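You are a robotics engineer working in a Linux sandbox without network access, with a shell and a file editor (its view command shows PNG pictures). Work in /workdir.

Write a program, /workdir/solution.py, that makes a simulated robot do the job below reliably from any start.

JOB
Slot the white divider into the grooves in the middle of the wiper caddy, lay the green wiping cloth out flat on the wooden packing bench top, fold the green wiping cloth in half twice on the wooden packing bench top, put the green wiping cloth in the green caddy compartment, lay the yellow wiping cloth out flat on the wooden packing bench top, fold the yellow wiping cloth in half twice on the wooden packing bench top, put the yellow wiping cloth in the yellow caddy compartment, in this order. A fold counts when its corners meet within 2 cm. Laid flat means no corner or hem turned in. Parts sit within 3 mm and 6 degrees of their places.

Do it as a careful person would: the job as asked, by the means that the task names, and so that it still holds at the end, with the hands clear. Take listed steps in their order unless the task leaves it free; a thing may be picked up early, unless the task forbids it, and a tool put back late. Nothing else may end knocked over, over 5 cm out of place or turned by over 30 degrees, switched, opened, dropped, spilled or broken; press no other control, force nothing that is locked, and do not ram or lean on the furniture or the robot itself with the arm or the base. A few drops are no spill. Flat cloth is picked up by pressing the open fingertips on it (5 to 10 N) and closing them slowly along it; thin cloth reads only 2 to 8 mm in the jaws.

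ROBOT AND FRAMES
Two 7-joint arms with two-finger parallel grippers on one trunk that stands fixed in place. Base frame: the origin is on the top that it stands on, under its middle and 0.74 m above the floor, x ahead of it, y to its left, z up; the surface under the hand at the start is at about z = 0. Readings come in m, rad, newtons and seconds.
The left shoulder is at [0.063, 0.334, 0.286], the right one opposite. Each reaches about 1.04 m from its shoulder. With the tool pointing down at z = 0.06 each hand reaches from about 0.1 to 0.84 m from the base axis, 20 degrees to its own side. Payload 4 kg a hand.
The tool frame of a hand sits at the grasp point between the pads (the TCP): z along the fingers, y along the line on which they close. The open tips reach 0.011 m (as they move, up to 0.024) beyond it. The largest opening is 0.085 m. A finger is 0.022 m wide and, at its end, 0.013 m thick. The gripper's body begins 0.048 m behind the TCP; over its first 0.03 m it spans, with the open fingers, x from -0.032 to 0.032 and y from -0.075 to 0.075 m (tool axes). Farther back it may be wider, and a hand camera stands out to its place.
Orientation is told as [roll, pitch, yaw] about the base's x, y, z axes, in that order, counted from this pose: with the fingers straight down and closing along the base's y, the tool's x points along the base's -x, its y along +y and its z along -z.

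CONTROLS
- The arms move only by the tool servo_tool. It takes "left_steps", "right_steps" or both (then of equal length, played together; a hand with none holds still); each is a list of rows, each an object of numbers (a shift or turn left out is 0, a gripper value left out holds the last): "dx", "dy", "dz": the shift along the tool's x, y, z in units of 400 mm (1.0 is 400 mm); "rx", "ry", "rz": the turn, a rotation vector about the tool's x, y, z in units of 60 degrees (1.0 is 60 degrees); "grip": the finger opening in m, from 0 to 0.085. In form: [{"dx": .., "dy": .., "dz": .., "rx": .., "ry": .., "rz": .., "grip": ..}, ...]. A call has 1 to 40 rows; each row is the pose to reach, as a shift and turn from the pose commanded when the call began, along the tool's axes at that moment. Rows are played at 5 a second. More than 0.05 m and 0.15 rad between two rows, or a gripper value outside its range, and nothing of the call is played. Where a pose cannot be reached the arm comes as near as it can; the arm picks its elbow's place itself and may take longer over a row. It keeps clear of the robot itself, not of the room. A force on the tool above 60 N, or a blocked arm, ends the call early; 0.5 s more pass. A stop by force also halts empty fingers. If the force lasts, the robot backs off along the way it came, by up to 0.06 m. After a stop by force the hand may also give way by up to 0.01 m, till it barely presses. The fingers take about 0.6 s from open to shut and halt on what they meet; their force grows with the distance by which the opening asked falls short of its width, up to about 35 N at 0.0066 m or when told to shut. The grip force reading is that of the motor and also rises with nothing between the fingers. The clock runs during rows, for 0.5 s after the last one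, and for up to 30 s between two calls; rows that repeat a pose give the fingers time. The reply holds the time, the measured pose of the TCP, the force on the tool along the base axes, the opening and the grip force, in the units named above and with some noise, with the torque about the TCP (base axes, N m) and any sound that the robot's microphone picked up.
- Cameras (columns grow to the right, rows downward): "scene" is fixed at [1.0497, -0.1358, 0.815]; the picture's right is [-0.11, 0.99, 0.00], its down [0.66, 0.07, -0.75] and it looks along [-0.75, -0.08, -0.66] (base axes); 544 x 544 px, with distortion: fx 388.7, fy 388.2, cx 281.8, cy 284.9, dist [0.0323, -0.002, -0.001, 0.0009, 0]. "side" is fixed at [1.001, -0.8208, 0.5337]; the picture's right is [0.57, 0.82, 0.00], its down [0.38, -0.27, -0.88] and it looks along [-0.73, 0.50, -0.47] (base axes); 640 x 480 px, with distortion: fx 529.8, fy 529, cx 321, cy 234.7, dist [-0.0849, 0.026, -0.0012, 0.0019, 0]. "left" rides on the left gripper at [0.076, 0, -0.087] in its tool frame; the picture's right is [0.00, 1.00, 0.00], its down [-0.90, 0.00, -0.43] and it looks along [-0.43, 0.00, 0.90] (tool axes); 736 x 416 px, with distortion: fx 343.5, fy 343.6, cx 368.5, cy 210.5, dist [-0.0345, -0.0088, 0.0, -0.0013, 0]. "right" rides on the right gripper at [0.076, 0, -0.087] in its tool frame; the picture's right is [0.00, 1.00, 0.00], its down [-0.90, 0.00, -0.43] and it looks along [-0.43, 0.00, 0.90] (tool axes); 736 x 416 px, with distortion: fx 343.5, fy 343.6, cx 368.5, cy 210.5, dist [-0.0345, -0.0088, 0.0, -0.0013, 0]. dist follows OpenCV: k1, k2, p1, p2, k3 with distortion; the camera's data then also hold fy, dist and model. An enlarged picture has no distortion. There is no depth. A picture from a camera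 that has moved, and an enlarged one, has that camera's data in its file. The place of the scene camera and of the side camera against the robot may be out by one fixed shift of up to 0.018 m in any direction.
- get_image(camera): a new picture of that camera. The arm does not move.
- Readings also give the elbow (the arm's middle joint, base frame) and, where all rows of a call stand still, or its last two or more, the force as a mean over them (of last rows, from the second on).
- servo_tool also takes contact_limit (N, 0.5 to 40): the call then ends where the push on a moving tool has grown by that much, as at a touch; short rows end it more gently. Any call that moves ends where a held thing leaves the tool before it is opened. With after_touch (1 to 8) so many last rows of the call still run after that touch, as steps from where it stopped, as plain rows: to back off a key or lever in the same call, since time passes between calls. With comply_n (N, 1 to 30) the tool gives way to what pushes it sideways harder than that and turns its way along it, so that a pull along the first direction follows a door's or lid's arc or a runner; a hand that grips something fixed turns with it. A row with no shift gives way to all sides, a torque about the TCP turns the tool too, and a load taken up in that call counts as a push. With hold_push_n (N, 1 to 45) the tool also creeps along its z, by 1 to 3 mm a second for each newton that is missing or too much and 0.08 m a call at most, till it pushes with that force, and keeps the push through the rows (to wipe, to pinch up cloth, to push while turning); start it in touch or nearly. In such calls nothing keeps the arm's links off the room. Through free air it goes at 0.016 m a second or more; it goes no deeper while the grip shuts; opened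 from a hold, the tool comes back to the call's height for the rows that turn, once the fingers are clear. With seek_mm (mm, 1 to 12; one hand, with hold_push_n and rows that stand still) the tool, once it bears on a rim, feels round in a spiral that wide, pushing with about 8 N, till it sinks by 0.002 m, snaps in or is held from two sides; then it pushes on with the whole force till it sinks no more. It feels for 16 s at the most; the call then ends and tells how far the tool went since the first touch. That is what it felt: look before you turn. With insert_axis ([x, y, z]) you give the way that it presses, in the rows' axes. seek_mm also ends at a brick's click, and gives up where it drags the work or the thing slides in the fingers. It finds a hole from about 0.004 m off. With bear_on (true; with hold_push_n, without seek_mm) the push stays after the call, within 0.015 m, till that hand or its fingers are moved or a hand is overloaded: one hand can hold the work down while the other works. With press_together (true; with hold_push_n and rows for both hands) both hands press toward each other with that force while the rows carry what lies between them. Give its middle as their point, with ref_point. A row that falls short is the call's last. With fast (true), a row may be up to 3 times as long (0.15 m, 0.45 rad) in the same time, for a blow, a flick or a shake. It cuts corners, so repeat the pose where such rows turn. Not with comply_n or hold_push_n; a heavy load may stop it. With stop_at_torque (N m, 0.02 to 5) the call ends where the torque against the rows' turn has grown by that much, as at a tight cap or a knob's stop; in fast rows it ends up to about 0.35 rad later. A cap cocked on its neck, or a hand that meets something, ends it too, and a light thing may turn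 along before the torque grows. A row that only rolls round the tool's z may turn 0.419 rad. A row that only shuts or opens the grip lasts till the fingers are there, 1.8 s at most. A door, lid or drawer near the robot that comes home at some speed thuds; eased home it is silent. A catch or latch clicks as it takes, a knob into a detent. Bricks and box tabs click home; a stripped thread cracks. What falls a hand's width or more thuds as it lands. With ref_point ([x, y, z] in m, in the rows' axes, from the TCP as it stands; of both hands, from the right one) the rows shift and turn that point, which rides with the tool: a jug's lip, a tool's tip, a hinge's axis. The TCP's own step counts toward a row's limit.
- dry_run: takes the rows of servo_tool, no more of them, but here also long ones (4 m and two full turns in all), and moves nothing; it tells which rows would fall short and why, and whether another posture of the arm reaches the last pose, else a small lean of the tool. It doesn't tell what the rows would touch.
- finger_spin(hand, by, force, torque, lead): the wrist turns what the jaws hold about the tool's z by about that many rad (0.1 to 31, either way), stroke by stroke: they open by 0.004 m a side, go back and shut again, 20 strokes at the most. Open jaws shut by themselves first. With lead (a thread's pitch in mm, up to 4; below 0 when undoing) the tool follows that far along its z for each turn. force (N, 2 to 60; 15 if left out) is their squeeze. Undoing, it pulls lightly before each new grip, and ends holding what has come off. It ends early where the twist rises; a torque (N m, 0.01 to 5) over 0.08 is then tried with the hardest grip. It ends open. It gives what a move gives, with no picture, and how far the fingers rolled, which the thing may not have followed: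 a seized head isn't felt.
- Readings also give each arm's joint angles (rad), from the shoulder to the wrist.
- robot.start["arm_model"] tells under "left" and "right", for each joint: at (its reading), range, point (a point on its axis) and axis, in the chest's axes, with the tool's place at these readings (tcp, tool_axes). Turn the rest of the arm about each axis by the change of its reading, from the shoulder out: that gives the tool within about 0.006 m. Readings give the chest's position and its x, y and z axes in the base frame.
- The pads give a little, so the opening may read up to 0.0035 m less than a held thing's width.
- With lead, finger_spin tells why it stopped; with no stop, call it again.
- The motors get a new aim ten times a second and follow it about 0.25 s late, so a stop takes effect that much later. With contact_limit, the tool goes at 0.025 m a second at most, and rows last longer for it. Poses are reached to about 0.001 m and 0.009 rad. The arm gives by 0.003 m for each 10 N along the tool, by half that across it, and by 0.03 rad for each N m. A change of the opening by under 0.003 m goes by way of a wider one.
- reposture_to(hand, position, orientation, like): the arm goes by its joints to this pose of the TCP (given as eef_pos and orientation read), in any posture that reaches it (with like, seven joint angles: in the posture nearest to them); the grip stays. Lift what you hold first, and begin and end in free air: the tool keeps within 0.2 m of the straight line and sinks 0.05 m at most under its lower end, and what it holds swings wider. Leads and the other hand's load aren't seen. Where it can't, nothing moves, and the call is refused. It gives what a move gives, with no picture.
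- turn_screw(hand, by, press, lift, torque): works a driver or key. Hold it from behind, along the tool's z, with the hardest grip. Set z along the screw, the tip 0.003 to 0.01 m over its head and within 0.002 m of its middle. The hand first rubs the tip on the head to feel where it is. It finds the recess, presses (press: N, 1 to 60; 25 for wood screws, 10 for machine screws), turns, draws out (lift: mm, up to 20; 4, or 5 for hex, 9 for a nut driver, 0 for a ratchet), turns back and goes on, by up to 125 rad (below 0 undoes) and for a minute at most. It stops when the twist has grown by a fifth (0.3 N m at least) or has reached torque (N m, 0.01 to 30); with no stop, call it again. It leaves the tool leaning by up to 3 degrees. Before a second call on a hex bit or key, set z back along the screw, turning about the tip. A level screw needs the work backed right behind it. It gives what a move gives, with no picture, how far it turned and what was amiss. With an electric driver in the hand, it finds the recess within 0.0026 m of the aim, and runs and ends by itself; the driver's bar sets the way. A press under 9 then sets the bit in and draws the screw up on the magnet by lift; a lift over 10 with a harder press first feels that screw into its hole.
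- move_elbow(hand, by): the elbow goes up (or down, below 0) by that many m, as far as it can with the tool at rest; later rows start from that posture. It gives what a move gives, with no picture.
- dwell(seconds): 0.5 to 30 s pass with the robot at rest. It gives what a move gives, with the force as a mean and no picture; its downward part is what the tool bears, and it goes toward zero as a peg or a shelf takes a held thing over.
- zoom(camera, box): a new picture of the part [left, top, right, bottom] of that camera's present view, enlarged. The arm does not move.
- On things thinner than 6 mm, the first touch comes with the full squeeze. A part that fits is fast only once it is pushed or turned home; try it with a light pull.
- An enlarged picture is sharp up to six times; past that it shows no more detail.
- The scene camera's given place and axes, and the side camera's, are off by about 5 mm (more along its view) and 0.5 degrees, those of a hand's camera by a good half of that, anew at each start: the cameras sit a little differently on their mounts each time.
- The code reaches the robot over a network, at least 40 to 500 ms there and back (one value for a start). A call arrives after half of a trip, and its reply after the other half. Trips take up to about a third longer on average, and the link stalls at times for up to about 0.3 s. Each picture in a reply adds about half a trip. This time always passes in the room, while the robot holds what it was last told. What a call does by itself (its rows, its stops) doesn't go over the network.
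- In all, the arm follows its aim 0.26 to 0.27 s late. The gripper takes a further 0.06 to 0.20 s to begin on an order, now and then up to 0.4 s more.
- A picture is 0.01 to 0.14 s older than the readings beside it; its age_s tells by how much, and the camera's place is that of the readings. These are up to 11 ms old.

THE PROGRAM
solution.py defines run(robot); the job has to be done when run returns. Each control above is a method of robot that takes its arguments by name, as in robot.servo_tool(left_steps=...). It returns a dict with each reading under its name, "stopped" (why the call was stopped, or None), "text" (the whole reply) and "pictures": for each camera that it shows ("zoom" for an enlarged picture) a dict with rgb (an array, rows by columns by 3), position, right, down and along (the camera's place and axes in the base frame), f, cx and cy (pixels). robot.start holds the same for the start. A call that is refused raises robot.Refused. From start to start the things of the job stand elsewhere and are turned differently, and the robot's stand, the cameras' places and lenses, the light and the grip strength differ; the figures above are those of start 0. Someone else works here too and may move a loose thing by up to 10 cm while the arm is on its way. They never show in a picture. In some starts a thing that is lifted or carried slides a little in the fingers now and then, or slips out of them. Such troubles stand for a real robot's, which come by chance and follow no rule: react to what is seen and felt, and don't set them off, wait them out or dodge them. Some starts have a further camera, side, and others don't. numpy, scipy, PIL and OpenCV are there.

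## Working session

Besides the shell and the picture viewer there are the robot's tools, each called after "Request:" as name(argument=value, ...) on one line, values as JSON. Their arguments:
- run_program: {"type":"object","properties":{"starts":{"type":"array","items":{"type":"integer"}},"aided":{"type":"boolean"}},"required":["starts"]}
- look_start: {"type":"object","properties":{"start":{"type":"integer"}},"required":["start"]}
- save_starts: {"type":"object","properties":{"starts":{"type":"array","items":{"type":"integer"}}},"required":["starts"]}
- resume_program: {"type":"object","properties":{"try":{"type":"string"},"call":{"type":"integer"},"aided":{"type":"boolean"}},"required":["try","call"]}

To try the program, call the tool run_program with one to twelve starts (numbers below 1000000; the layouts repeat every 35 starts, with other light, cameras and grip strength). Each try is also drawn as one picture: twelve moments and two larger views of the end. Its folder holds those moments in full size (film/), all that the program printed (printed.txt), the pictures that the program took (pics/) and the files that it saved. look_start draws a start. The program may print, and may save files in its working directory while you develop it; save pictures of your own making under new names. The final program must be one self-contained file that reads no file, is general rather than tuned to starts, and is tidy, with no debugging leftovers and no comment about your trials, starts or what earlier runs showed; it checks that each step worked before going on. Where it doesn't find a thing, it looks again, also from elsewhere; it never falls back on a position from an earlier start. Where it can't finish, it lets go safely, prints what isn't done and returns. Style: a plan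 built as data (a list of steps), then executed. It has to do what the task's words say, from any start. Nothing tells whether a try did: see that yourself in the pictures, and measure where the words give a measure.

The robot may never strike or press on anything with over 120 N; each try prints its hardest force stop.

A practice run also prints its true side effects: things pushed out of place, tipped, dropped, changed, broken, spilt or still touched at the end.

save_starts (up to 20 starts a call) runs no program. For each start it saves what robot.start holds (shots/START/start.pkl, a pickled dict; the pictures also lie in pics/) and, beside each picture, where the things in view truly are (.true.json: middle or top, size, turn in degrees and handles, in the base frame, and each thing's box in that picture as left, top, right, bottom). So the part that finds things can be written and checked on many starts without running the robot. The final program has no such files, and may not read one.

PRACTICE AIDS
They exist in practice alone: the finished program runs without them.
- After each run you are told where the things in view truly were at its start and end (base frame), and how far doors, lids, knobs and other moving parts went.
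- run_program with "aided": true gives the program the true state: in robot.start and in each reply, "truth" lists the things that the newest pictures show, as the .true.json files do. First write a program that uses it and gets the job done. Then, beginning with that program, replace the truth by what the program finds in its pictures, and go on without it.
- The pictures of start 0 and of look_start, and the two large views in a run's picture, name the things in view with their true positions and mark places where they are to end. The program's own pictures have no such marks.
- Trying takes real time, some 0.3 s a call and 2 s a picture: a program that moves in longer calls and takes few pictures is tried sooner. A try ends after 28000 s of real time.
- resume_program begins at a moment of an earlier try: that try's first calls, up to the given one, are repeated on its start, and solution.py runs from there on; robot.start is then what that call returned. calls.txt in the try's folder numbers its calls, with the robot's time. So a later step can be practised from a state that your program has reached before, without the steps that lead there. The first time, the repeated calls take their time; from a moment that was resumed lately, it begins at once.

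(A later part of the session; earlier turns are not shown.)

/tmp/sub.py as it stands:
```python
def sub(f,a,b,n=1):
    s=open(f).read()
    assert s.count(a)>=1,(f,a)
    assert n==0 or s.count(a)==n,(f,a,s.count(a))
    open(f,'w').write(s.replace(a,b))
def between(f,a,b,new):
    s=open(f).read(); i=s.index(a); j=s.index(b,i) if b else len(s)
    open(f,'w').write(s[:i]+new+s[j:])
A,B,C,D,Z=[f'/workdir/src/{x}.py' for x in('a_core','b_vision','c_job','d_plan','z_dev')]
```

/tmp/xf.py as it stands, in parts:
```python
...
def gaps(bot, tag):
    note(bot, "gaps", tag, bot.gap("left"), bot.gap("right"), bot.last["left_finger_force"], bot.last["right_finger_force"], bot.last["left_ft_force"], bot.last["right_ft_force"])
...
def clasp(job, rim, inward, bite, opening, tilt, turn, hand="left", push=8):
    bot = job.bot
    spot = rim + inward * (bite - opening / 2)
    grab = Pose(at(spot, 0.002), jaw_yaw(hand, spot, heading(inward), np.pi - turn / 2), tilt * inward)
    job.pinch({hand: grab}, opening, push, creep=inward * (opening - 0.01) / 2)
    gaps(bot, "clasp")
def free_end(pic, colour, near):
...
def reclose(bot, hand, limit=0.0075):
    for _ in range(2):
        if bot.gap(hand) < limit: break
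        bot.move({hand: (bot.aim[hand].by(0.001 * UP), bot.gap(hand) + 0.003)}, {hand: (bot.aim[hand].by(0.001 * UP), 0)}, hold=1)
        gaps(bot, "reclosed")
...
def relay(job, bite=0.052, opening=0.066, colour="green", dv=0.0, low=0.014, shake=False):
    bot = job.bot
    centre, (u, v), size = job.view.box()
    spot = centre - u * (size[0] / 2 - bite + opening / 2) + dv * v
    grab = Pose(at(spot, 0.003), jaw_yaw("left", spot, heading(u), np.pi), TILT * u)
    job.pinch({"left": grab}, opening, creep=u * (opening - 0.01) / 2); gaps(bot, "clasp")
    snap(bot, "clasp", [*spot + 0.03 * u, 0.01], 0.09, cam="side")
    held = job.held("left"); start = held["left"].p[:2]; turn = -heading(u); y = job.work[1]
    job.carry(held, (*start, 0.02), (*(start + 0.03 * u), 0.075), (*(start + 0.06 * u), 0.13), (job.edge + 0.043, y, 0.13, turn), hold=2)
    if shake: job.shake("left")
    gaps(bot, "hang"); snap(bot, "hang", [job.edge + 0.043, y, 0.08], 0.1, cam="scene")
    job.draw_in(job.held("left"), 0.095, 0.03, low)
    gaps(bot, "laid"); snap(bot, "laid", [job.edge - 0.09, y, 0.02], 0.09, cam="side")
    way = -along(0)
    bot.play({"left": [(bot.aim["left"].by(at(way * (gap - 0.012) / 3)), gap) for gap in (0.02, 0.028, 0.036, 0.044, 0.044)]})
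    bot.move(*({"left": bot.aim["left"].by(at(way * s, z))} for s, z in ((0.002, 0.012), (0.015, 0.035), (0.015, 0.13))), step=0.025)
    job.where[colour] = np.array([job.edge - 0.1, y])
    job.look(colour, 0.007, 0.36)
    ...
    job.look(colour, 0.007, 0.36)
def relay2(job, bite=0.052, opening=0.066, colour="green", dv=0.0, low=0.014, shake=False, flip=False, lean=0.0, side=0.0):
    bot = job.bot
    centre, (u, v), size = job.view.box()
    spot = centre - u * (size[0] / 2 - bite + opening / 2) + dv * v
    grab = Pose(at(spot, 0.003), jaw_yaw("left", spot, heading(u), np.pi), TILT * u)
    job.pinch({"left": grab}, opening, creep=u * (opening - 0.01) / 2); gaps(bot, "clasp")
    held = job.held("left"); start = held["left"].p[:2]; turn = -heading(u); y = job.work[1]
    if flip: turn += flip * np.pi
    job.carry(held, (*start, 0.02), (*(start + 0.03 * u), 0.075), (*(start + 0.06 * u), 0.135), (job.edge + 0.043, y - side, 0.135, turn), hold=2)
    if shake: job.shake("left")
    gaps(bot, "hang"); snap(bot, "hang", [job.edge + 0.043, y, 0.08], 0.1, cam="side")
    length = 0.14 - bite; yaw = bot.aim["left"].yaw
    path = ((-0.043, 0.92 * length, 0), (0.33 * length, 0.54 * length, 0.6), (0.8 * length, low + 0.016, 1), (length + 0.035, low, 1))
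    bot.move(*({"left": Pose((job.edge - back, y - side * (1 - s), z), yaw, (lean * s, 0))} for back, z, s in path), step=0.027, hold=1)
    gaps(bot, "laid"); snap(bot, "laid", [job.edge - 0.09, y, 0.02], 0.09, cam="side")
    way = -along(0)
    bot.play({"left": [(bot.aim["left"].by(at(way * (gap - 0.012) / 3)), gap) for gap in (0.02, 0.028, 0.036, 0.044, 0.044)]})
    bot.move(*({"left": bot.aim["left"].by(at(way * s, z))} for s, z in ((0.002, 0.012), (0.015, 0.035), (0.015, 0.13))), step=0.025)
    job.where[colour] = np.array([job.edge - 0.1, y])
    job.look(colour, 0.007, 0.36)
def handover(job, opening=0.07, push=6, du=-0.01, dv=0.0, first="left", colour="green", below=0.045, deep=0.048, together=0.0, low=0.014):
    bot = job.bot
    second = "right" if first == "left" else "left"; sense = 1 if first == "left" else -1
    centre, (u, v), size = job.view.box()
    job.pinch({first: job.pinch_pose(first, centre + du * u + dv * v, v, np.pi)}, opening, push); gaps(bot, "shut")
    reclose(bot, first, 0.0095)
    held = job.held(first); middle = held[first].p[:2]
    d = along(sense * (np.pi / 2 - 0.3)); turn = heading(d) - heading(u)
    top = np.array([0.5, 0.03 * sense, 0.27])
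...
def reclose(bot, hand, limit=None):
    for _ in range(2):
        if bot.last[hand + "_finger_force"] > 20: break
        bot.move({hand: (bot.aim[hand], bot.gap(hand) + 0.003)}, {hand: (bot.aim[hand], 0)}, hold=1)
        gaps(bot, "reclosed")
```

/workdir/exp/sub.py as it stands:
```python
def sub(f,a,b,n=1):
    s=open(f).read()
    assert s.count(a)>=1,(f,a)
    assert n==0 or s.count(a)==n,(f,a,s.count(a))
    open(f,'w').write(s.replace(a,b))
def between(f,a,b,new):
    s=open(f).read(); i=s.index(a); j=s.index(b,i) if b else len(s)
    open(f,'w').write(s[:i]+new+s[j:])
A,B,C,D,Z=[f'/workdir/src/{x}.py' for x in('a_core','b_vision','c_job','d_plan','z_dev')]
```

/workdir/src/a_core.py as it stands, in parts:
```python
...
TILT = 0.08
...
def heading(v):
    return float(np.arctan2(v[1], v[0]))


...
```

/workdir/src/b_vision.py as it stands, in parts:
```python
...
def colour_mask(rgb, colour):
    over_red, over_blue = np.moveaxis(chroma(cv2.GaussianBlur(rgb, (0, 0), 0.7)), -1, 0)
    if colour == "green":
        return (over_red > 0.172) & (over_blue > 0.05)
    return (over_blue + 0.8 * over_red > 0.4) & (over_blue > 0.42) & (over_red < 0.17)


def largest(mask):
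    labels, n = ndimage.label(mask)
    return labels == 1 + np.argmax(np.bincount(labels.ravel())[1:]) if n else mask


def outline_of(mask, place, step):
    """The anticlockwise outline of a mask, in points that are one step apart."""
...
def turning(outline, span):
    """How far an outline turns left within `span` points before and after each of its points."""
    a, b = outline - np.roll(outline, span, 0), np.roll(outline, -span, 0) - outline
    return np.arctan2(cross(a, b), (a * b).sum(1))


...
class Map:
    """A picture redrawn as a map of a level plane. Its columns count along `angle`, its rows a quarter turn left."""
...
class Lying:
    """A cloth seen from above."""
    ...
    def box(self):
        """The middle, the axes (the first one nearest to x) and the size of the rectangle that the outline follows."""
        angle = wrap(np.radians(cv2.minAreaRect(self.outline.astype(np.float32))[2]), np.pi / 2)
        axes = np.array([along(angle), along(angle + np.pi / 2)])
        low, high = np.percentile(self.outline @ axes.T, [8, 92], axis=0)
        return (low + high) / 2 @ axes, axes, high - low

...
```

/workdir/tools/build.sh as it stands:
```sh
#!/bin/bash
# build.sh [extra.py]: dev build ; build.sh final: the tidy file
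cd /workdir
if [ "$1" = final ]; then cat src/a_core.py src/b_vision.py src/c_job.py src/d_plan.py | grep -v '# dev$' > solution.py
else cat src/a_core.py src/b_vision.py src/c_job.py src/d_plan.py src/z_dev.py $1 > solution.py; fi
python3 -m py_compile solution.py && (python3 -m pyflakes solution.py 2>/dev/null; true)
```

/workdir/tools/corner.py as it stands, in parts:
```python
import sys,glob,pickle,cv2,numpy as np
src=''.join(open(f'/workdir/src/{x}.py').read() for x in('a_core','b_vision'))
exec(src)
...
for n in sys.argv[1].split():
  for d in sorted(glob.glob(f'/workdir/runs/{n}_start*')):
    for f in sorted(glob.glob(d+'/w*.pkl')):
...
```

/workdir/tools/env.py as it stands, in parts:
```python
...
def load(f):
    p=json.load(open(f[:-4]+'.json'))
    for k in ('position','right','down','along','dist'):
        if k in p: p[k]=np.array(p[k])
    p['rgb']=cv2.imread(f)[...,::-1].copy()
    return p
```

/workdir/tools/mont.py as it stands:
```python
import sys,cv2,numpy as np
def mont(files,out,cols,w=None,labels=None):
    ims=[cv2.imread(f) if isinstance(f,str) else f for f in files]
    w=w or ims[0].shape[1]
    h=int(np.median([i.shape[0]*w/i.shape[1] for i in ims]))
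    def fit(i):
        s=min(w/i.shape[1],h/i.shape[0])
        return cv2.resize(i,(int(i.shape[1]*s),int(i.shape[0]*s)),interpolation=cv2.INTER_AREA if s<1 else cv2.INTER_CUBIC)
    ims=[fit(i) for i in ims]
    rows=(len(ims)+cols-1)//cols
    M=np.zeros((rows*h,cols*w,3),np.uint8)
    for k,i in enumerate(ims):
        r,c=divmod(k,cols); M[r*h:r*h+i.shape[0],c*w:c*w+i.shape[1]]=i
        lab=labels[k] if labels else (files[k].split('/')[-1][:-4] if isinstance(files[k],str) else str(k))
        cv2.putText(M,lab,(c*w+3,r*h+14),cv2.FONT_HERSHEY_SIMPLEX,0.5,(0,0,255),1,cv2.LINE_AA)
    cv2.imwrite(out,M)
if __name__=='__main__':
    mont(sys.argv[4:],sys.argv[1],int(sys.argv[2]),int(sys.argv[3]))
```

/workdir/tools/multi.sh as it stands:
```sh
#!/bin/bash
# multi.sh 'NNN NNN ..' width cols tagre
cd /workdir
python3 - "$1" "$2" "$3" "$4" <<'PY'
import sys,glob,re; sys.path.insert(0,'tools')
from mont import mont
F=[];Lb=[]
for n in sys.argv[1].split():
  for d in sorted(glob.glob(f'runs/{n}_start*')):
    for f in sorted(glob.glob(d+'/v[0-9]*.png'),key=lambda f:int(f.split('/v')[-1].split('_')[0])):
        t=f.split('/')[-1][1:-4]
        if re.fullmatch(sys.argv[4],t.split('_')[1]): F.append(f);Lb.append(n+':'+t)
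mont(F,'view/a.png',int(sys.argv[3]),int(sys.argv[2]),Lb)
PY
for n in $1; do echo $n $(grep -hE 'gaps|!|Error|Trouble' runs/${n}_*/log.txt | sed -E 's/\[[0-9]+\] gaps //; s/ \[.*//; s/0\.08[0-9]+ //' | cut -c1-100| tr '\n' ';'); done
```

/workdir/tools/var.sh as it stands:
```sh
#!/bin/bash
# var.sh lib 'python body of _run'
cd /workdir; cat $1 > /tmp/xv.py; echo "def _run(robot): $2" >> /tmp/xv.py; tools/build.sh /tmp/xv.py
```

View /workdir/view/a.png

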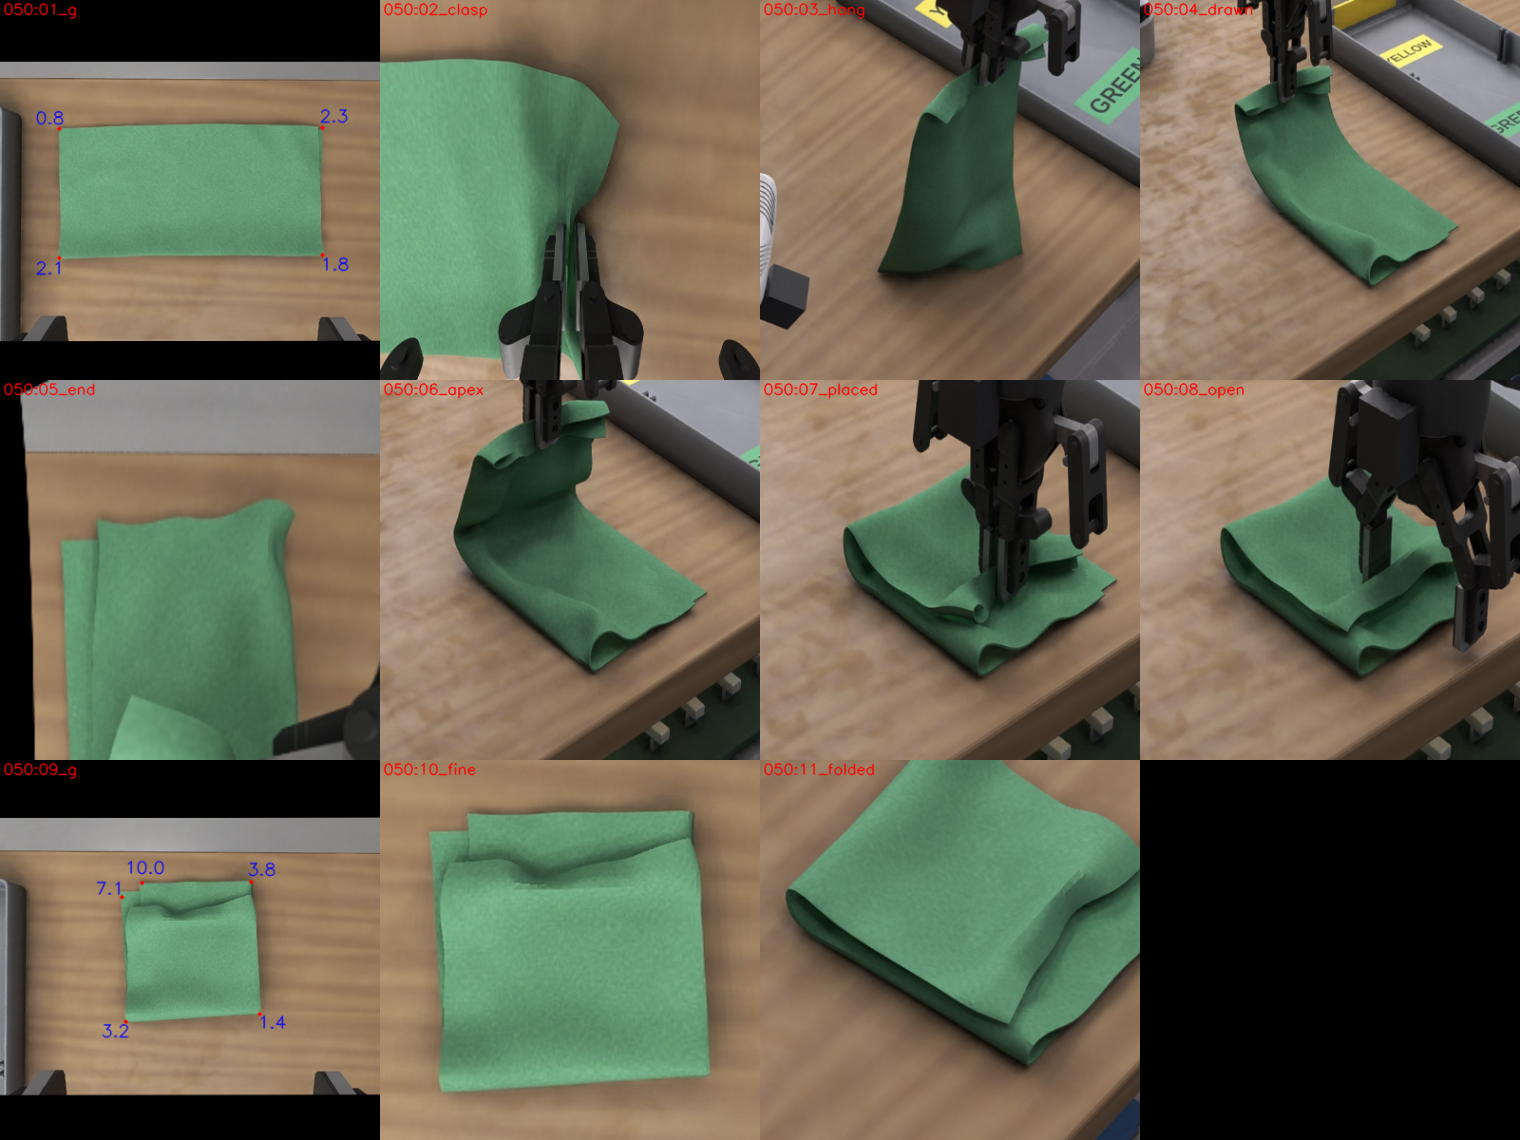

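```bash
cd /workdir; python3 - <<'EOF'
exec(open('/tmp/sub.py').read())
f='/tmp/xf.py'
s=open(f).read(); i=s.index('def relay2('); j=s.index('def handover(')
b=s[i:j].replace('heading(u), np.pi), TILT','heading(u), np.pi - 0.9 * (flip or 1)), TILT').replace('gaps(bot, "clasp")','gaps(bot, "clasp"); reclose(bot, "left")')
b=b.replace('(job.edge + 0.043, y - side, 0.135, turn), hold=2)','(job.edge + 0.02, y - side, 0.135, turn), (job.edge + 0.043, y - side, 0.135, turn), hold=2)')
open(f,'w').write(s[:i]+b+s[j:])
EOF
tools/var.sh /tmp/xf.py 'job = start2(robot); relay2(job, flip=1); relay2(job, flip=-1)'
```

```text
(no output)
```

Request:
resume_program(try="058_start8", call=77)

```text
start 8: the program ran to its end; ended at 232 s after 33 calls; force stops 0; side effects: none; picture: runs/077_start8/film.png
truly, at the start (base frame, m): white divider middle [0.415, 0.525, 0.018], turned 48.0 degrees; green wiping cloth middle [0.404, -0.317, 0.016]; wooden packing bench top top [0.17, 0.175, 0.0], turned -90.0 degrees; green caddy compartment top [0.44, 0.315, 0.004], turned 90.0 degrees; yellow wiping cloth middle [0.132, -0.185, 0.021]; yellow caddy compartment top [0.25, 0.315, 0.004], turned 90.0 degrees; wiper caddy middle [0.345, 0.315, 0.02], turned 90.0 degrees
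truly, at the end (base frame, m): white divider middle [0.415, 0.525, 0.018], turned 48.0 degrees; green wiping cloth middle [0.445, 0.042, 0.005]; wooden packing bench top top [0.17, 0.175, 0.0], turned -90.0 degrees; green caddy compartment top [0.44, 0.315, 0.004], turned 90.0 degrees; yellow wiping cloth middle [0.132, -0.185, 0.021]; yellow caddy compartment top [0.25, 0.315, 0.004], turned 90.0 degrees; wiper caddy middle [0.345, 0.315, 0.02], turned 90.0 degrees
```

```bash
cd /workdir; tools/var.sh /tmp/xf.py 'job = start(robot); one2(job, push=4, skew=0.08, du=-0.01, dv=0.002); relay2(job, flip=1)'
```

```text
(no output)
```

Request:
resume_program(try="048_start8", call=56)

```text
start 8: the program ran to its end; ended at 200 s after 34 calls; force stops 0; side effects: none; picture: runs/078_start8/film.png
truly, at the start (base frame, m): white divider middle [0.415, 0.525, 0.018], turned 48.0 degrees; green wiping cloth middle [0.404, -0.317, 0.016]; wooden packing bench top top [0.17, 0.175, 0.0], turned -90.0 degrees; green caddy compartment top [0.44, 0.315, 0.004], turned 90.0 degrees; yellow wiping cloth middle [0.132, -0.185, 0.021]; yellow caddy compartment top [0.25, 0.315, 0.004], turned 90.0 degrees; wiper caddy middle [0.345, 0.315, 0.02], turned 90.0 degrees
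truly, at the end (base frame, m): white divider middle [0.415, 0.525, 0.018], turned 48.0 degrees; green wiping cloth middle [0.447, 0.04, 0.006]; wooden packing bench top top [0.17, 0.175, 0.0], turned -90.0 degrees; green caddy compartment top [0.44, 0.315, 0.004], turned 90.0 degrees; yellow wiping cloth middle [0.132, -0.185, 0.021]; yellow caddy compartment top [0.25, 0.315, 0.004], turned 90.0 degrees; wiper caddy middle [0.345, 0.315, 0.02], turned 90.0 degrees
```

```bash
cd /workdir; tools/multi.sh '077 078' 380 4 'laid|fine'
```

```text
077 clasp 0.0084 10.8 0.0;reclosed 0.0065 20.5 0.1;hang 0.0056 18.8 0.1;laid 0.0067 19.6 0.1;clasp 0.0088 12.0 0.0;reclosed 0.0072 20.2 0.1;hang 0.0064 17.1 0.1;laid 0.0067 18.0 0.1;
078 shut 0.0076 11.5 0.1;reclosed 0.0069 19.1 0.1;reclosed 0.0056 32.9 0.2;hang 0.0056 33.5 0.1;laid 0.0056 32.9 0.0;clasp 0.0065 26.1 0.0;hang 0.0034 32.6 0.1;laid 0.0038 33.0 0.1;
```

View /workdir/view/a.png

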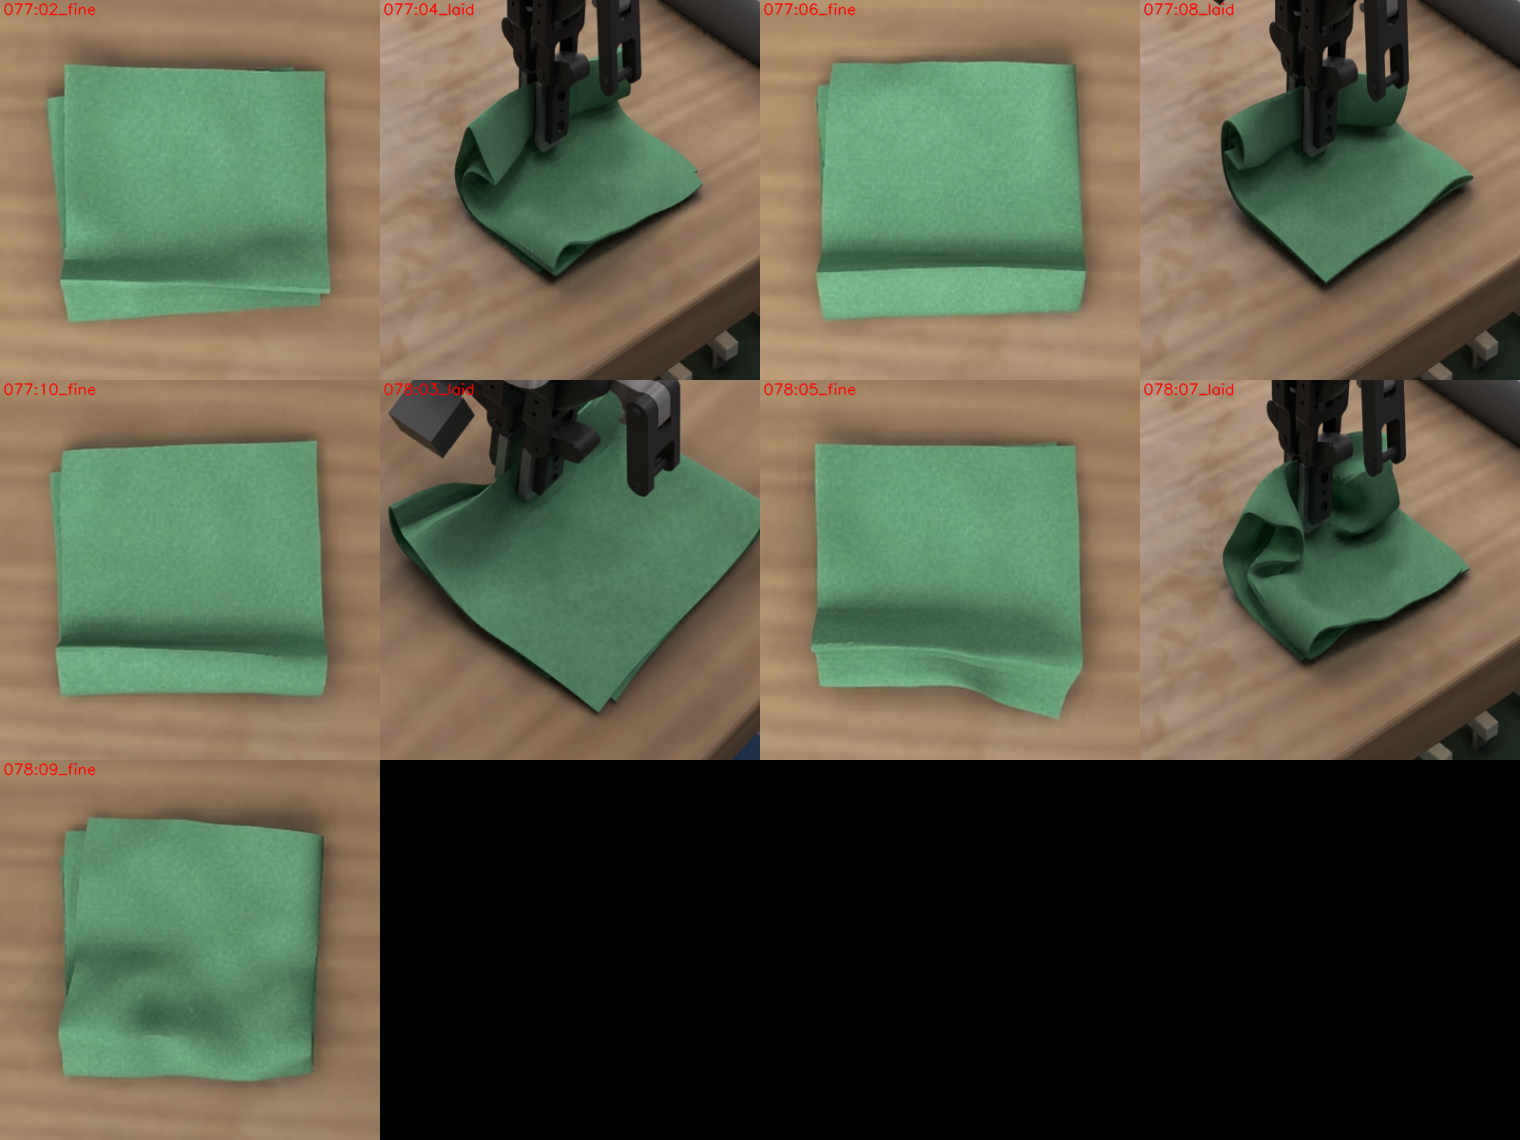

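```bash
cd /workdir; cat > tools/gapt.py <<'EOF'
import sys,glob,pickle,cv2,numpy as np
src=''.join(open(f'/workdir/src/{x}.py').read() for x in('a_core','b_vision'))
exec(src)
def spread(pic,colour,v,z):
    cen,ax,size=v.box()
    m=Map(pic,cen,z,0.11 if size.max()<0.2 else 0.18,0.0005)
    mask=ndimage.binary_fill_holes(largest(ndimage.binary_opening(colour_mask(m.rgb,colour))))
    o=outline_of(mask,m.place,0.0005)
    bend=turning(o,5)
    tips=o[(bend==ndimage.maximum_filter1d(bend,9,mode='wrap'))&(bend>0.5)]
    out=[];used=[]
    for s in (1,-1):
        p=cen+ax[0]*size[0]/2+s*ax[1]*size[1]/2
        t=tips[np.linalg.norm(tips-p,axis=1)<0.05]; used+=list(t)
        out.append(np.linalg.norm(t[:,None]-t,axis=-1).max() if len(t) else 9)
    return out,used,m
ims=[];seen=set()
for n in sys.argv[1].split():
  for d in sorted(glob.glob(f'/workdir/runs/{n}_start*')):
    for f in sorted(glob.glob(d+'/w*.pkl')):
        pic,colour,c,z=pickle.load(open(f,'rb'))
        if z<0.005: continue
        pic['rgb']=cv2.imdecode(pic['rgb'],1)
        v=Lying(pic,colour,c,z); cen,ax,size=v.box()
        key=tuple(np.round(np.r_[cen,size],3))
        if key in seen: continue
        seen.add(key)
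        g,used,m=spread(pic,colour,v,z)
        x,y=((v.outline-cen)@ax.T).T
        wide=np.ptp(y[x>size[0]/2-0.05])
        im=np.ascontiguousarray(m.rgb[...,::-1].transpose(1,0,2)[::-1,::-1])
        for t in used: cv2.circle(im,tuple(int(round(220-q*2000)) for q in (t-m.centre)[::-1]),3,(0,0,255),1)
        im=im[50:250,40:400]
        cv2.putText(im,f.split('/')[-2][:3]+':'+f.split('/')[-1][1:3]+' %d %d w%d s%d'%(g[0]*1e3,g[1]*1e3,wide*1e3,size[0]*1e3),(60,150),0,0.6,(0,0,160),2); ims.append(im)
while len(ims)%4: ims.append(ims[0]*0)
cv2.imwrite('/workdir/view/a.png',np.vstack([np.hstack(ims[i:i+4]) for i in range(0,len(ims),4)]))
EOF
python3 tools/gapt.py '046 051 054 055 059 060 061 062 063 064 065 066 070 071 074 076 077 078'
```

```text
(no output)
```

View /workdir/view/a.png

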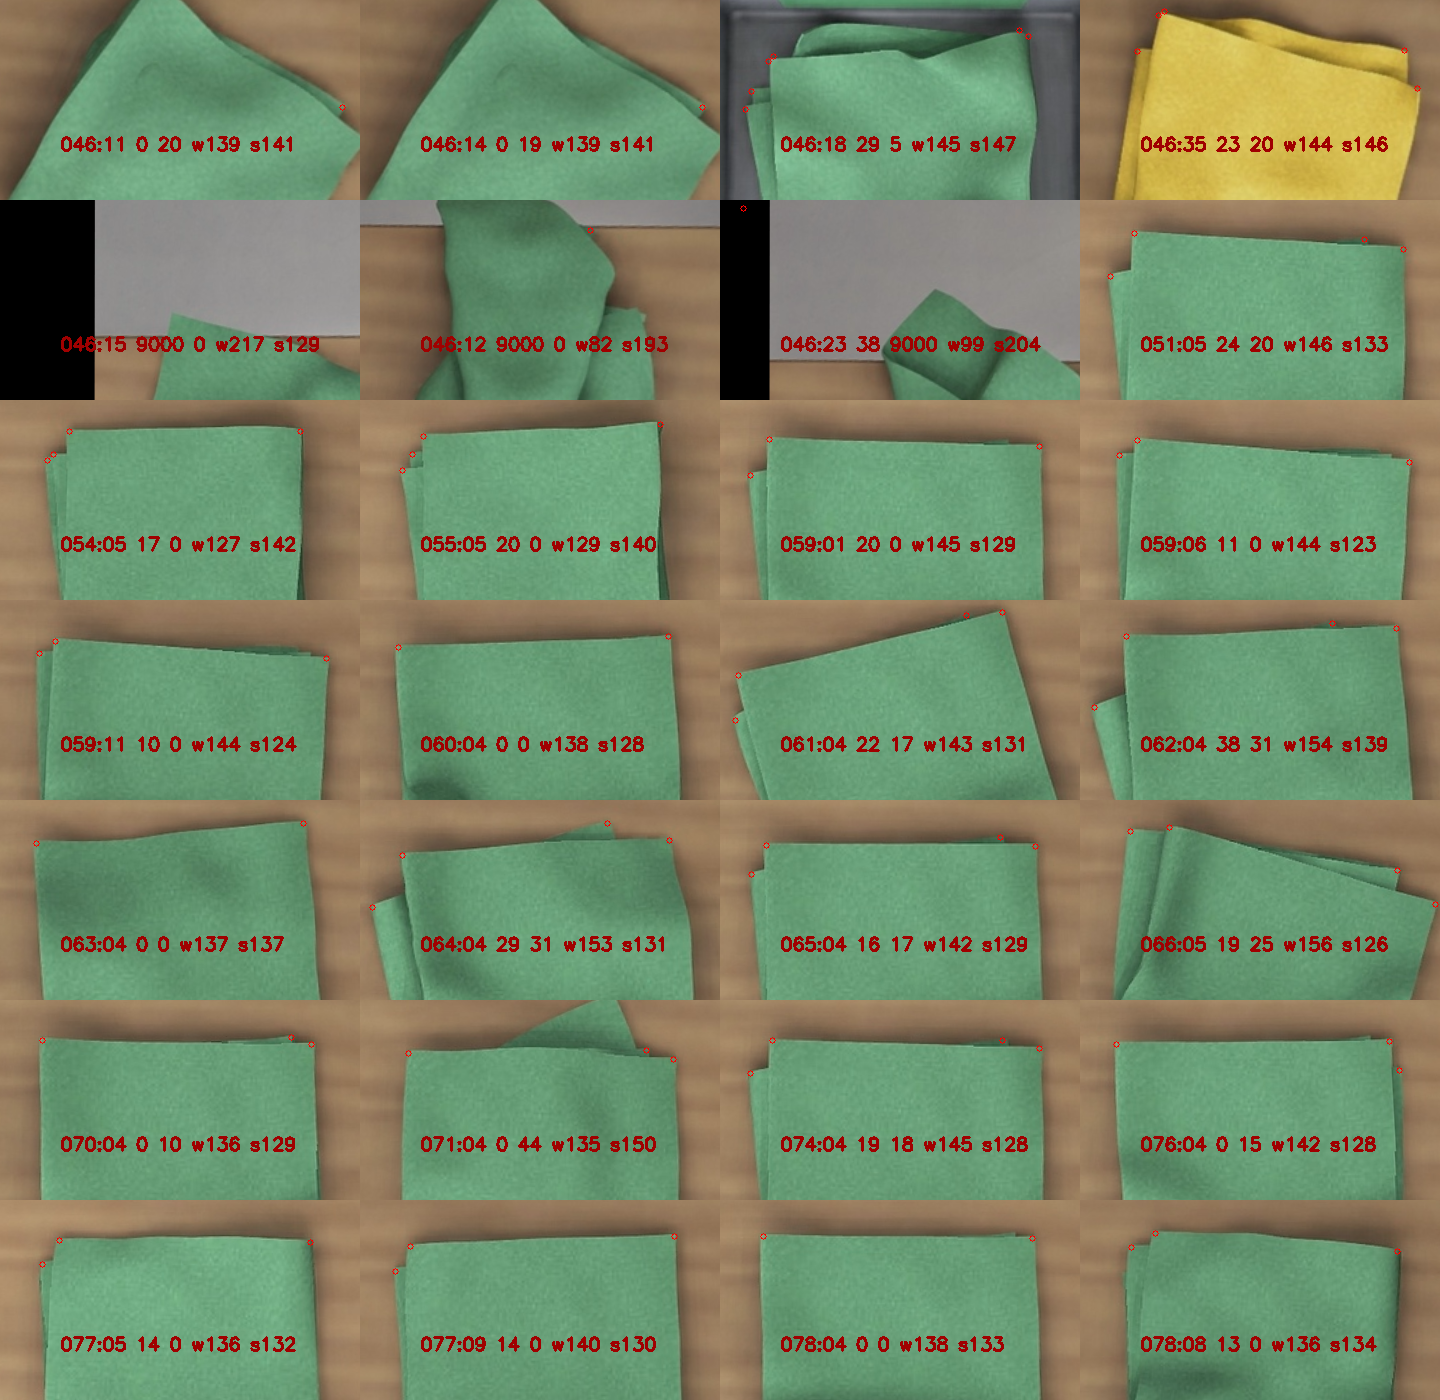

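```bash
cd /workdir; grep -lE 'slipped|left the tool' runs/*/log.txt | wc -l; grep -E 'slipped|left the tool' runs/0[2-4]*/log.txt | cut -c1-170 | tail -30; ls runs/046_start*/ | head -30
```

```text
21
runs/034_start8/log.txt:    raise Trouble("the cloth slipped out of the fingers")
runs/034_start8/log.txt:<run_path>.Trouble: the cloth slipped out of the fingers
runs/037_start8/log.txt:[173]   !left p=[0.464, -0.017, 0.046] miss=0.003 0.00 f=[0.3, -0.3, 0.1] gap=0.0003 q=[0.62, 0.79, -0.16, 1.5, 0.14, 0.86, -0.79] stopped in row 
runs/043_start10/log.txt:[488]   !left p=[0.387, 0.236, 0.036] miss=0.264 1.59 f=[0.4, 0.2, 1.0] gap=0.002 q=[0.08, 0.66, -0.22, 1.91, 0.1, 0.84, -0.37] stopped in row 3 
runs/043_start10/log.txt:[488]   !right p=[0.293, 0.241, 0.038] miss=0.297 1.60 f=[1.5, 0.8, 2.9] gap=0.0 q=[1.43, 0.92, 0.22, 1.29, 0.11, 0.88, -1.44] stopped in row 3 (
runs/043_start10/log.txt:[488] TROUBLE stopped in row 3 (right hand): the held thing left the tool; the commanded pose is now the measured one
runs/043_start8/log.txt:[394]   !left p=[0.076, -0.128, 0.049] miss=0.447 0.07 f=[-0.1, -0.3, -0.4] gap=0.0 q=[1.13, 0.76, -0.64, 1.78, 0.6, 0.81, -1.29] stopped in row 3
runs/043_start8/log.txt:[394] TROUBLE stopped in row 3 (left hand): the held thing left the tool; the commanded pose is now the measured one
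runs/043_start8/log.txt:[951]   !left p=[0.505, 0.191, 0.036] miss=0.287 0.11 f=[1.4, 0.6, 1.6] gap=0.0 q=[0.52, 0.69, 0.32, 1.79, -0.32, 0.7, -1.78] stopped in row 3 (le
runs/043_start8/log.txt:[951]   !right p=[0.53, -0.041, 0.038] miss=0.296 0.11 f=[1.2, 0.1, 3.6] gap=0.0024 q=[0.35, 0.86, -0.36, 1.43, 0.35, 0.91, 0.81] stopped in row 3
runs/043_start8/log.txt:[951] TROUBLE stopped in row 3 (left hand): the held thing left the tool; the commanded pose is now the measured one
runs/045_start10/log.txt:[285]   !left p=[0.432, 0.448, 0.25] miss=0.141 0.92 f=[-0.5, -0.3, -0.6] gap=0.0 q=[-0.23, 0.23, 0.1, 1.7, -0.03, 1.21, 0.66] stopped in row 11 
runs/045_start10/log.txt:[400]   !right p=[0.357, 0.138, 0.073] miss=0.290 1.12 f=[1.1, 1.3, 6.0] gap=0.0003 q=[0.68, 0.86, -0.6, 1.4, 0.52, 1.03, 0.74] stopped in row 4 
runs/045_start10/log.txt:[400] TROUBLE stopped in row 4 (right hand): the held thing left the tool; the commanded pose is now the measured one
runs/045_start10/log.txt:[473]   !left p=[0.398, 0.198, 0.049] miss=0.256 1.27 f=[-0.4, 1.1, 0.0] gap=0.0001 q=[0.19, 0.61, -0.11, 1.92, -0.08, 0.79, -0.56] stopped in ro
runs/045_start10/log.txt:[473]   !right p=[0.293, 0.171, 0.047] miss=0.274 1.26 f=[-0.7, 0.2, 2.4] gap=0.006 q=[1.16, 0.76, -0.12, 1.6, 0.4, 0.71, -1.34] stopped in row 4
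runs/045_start10/log.txt:[473] TROUBLE stopped in row 4 (left hand): the held thing left the tool; the commanded pose is now the measured one
runs/045_start10/log.txt:[596]   !left p=[0.441, 0.469, 0.269] miss=0.112 0.24 f=[-0.9, -1.1, -0.4] gap=0.0023 q=[-0.34, 0.27, 0.02, 1.58, -0.01, 1.32, -0.47] stopped in 
runs/045_start14/log.txt:[385]   !left p=[0.456, 0.039, 0.03] miss=0.090 0.00 f=[-0.4, -0.8, 1.5] gap=0.0704 q=[0.59, 0.73, -0.06, 1.69, 0.06, 0.71, -0.63] stopped in row
runs/045_start14/log.txt:[385] FAILED stopped in row 3 (left hand): the held thing left the tool; the commanded pose is now the measured one
runs/045_start7/log.txt:[449]   !left p=[0.431, 0.328, 0.041] miss=0.263 0.88 f=[1.6, -0.5, 1.7] gap=0.0023 q=[-0.2, 0.56, -0.28, 2.09, 0.3, 0.52, -0.47] stopped in row 4
runs/045_start7/log.txt:[449]   !right p=[0.272, 0.199, 0.04] miss=0.308 0.88 f=[0.7, 1.9, 2.8] gap=0.0 q=[1.18, 0.86, -0.02, 1.36, 0.02, 0.93, 0.05] stopped in row 4 (ri
runs/045_start7/log.txt:[449] TROUBLE stopped in row 4 (right hand): the held thing left the tool; the commanded pose is now the measured one
runs/046_start10/log.txt:[740]   !left p=[0.455, 0.19, 0.034] miss=0.086 0.01 f=[1.1, -2.0, 3.5] gap=0.072 q=[0.0, 0.68, -0.49, 1.93, 0.53, 0.64, -0.84] stopped in row 3 
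runs/046_start2/log.txt:[318]   !left p=[0.313, 0.261, 0.015] miss=0.106 0.01 f=[-0.2, -0.1, -0.3] gap=0.078 q=[0.03, 0.52, -0.31, 2.45, 0.71, 0.24, 0.16] stopped in row 
runs/046_start7/log.txt:[151]   !left p=[0.394, 0.239, 0.298] miss=0.002 0.00 f=[-0.1, 0.1, 0.2] gap=0.0 q=[0.35, 0.06, 0.38, 1.8, -0.31, 1.3, -1.52] stopped in row 12 (l
runs/046_start7/log.txt:[151]   !right p=[0.397, 0.143, 0.293] miss=0.008 0.01 f=[0.6, 0.2, 0.1] gap=0.0016 q=[0.61, 0.54, -0.41, 1.19, 0.04, 1.24, 0.58] stopped in row 1
runs/046_start7/log.txt:[151] TROUBLE stopped in row 12 (left hand): the held thing left the tool; the commanded pose is now the measured one
runs/046_start7/log.txt:[794]   !left p=[0.434, 0.147, 0.03] miss=0.091 0.01 f=[1.8, -1.4, 3.0] gap=0.0803 q=[0.1, 0.69, -0.51, 1.94, 0.56, 0.64, -0.13] stopped in row 3 
runs/046_start7/log.txt:[822]   !left p=[0.44, 0.177, 0.03] miss=0.090 0.01 f=[-0.1, -1.4, 3.4] gap=0.0729 q=[0.21, 0.63, -0.24, 1.97, 0.27, 0.56, -0.65] stopped in row 3
runs/046_start10/:
calls.txt
film
film.png
log.txt
pics
printed.txt
solution.py
v01_g.png
v02_g.png
v03_g.png
v04_g.png
v05_g.png
v06_g.png
v07_g.png
v08_folded.png
v09_g.png
v10_ends.png
v11_g.png
v12_fine.png
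v13_folded.png
v14_g.png
v15_fine.png
v16_clasp.png
v17_stow.png
v18_g.png
v19_fine.png
v20_stowed.png
v21_y.png
v22_y.png
```

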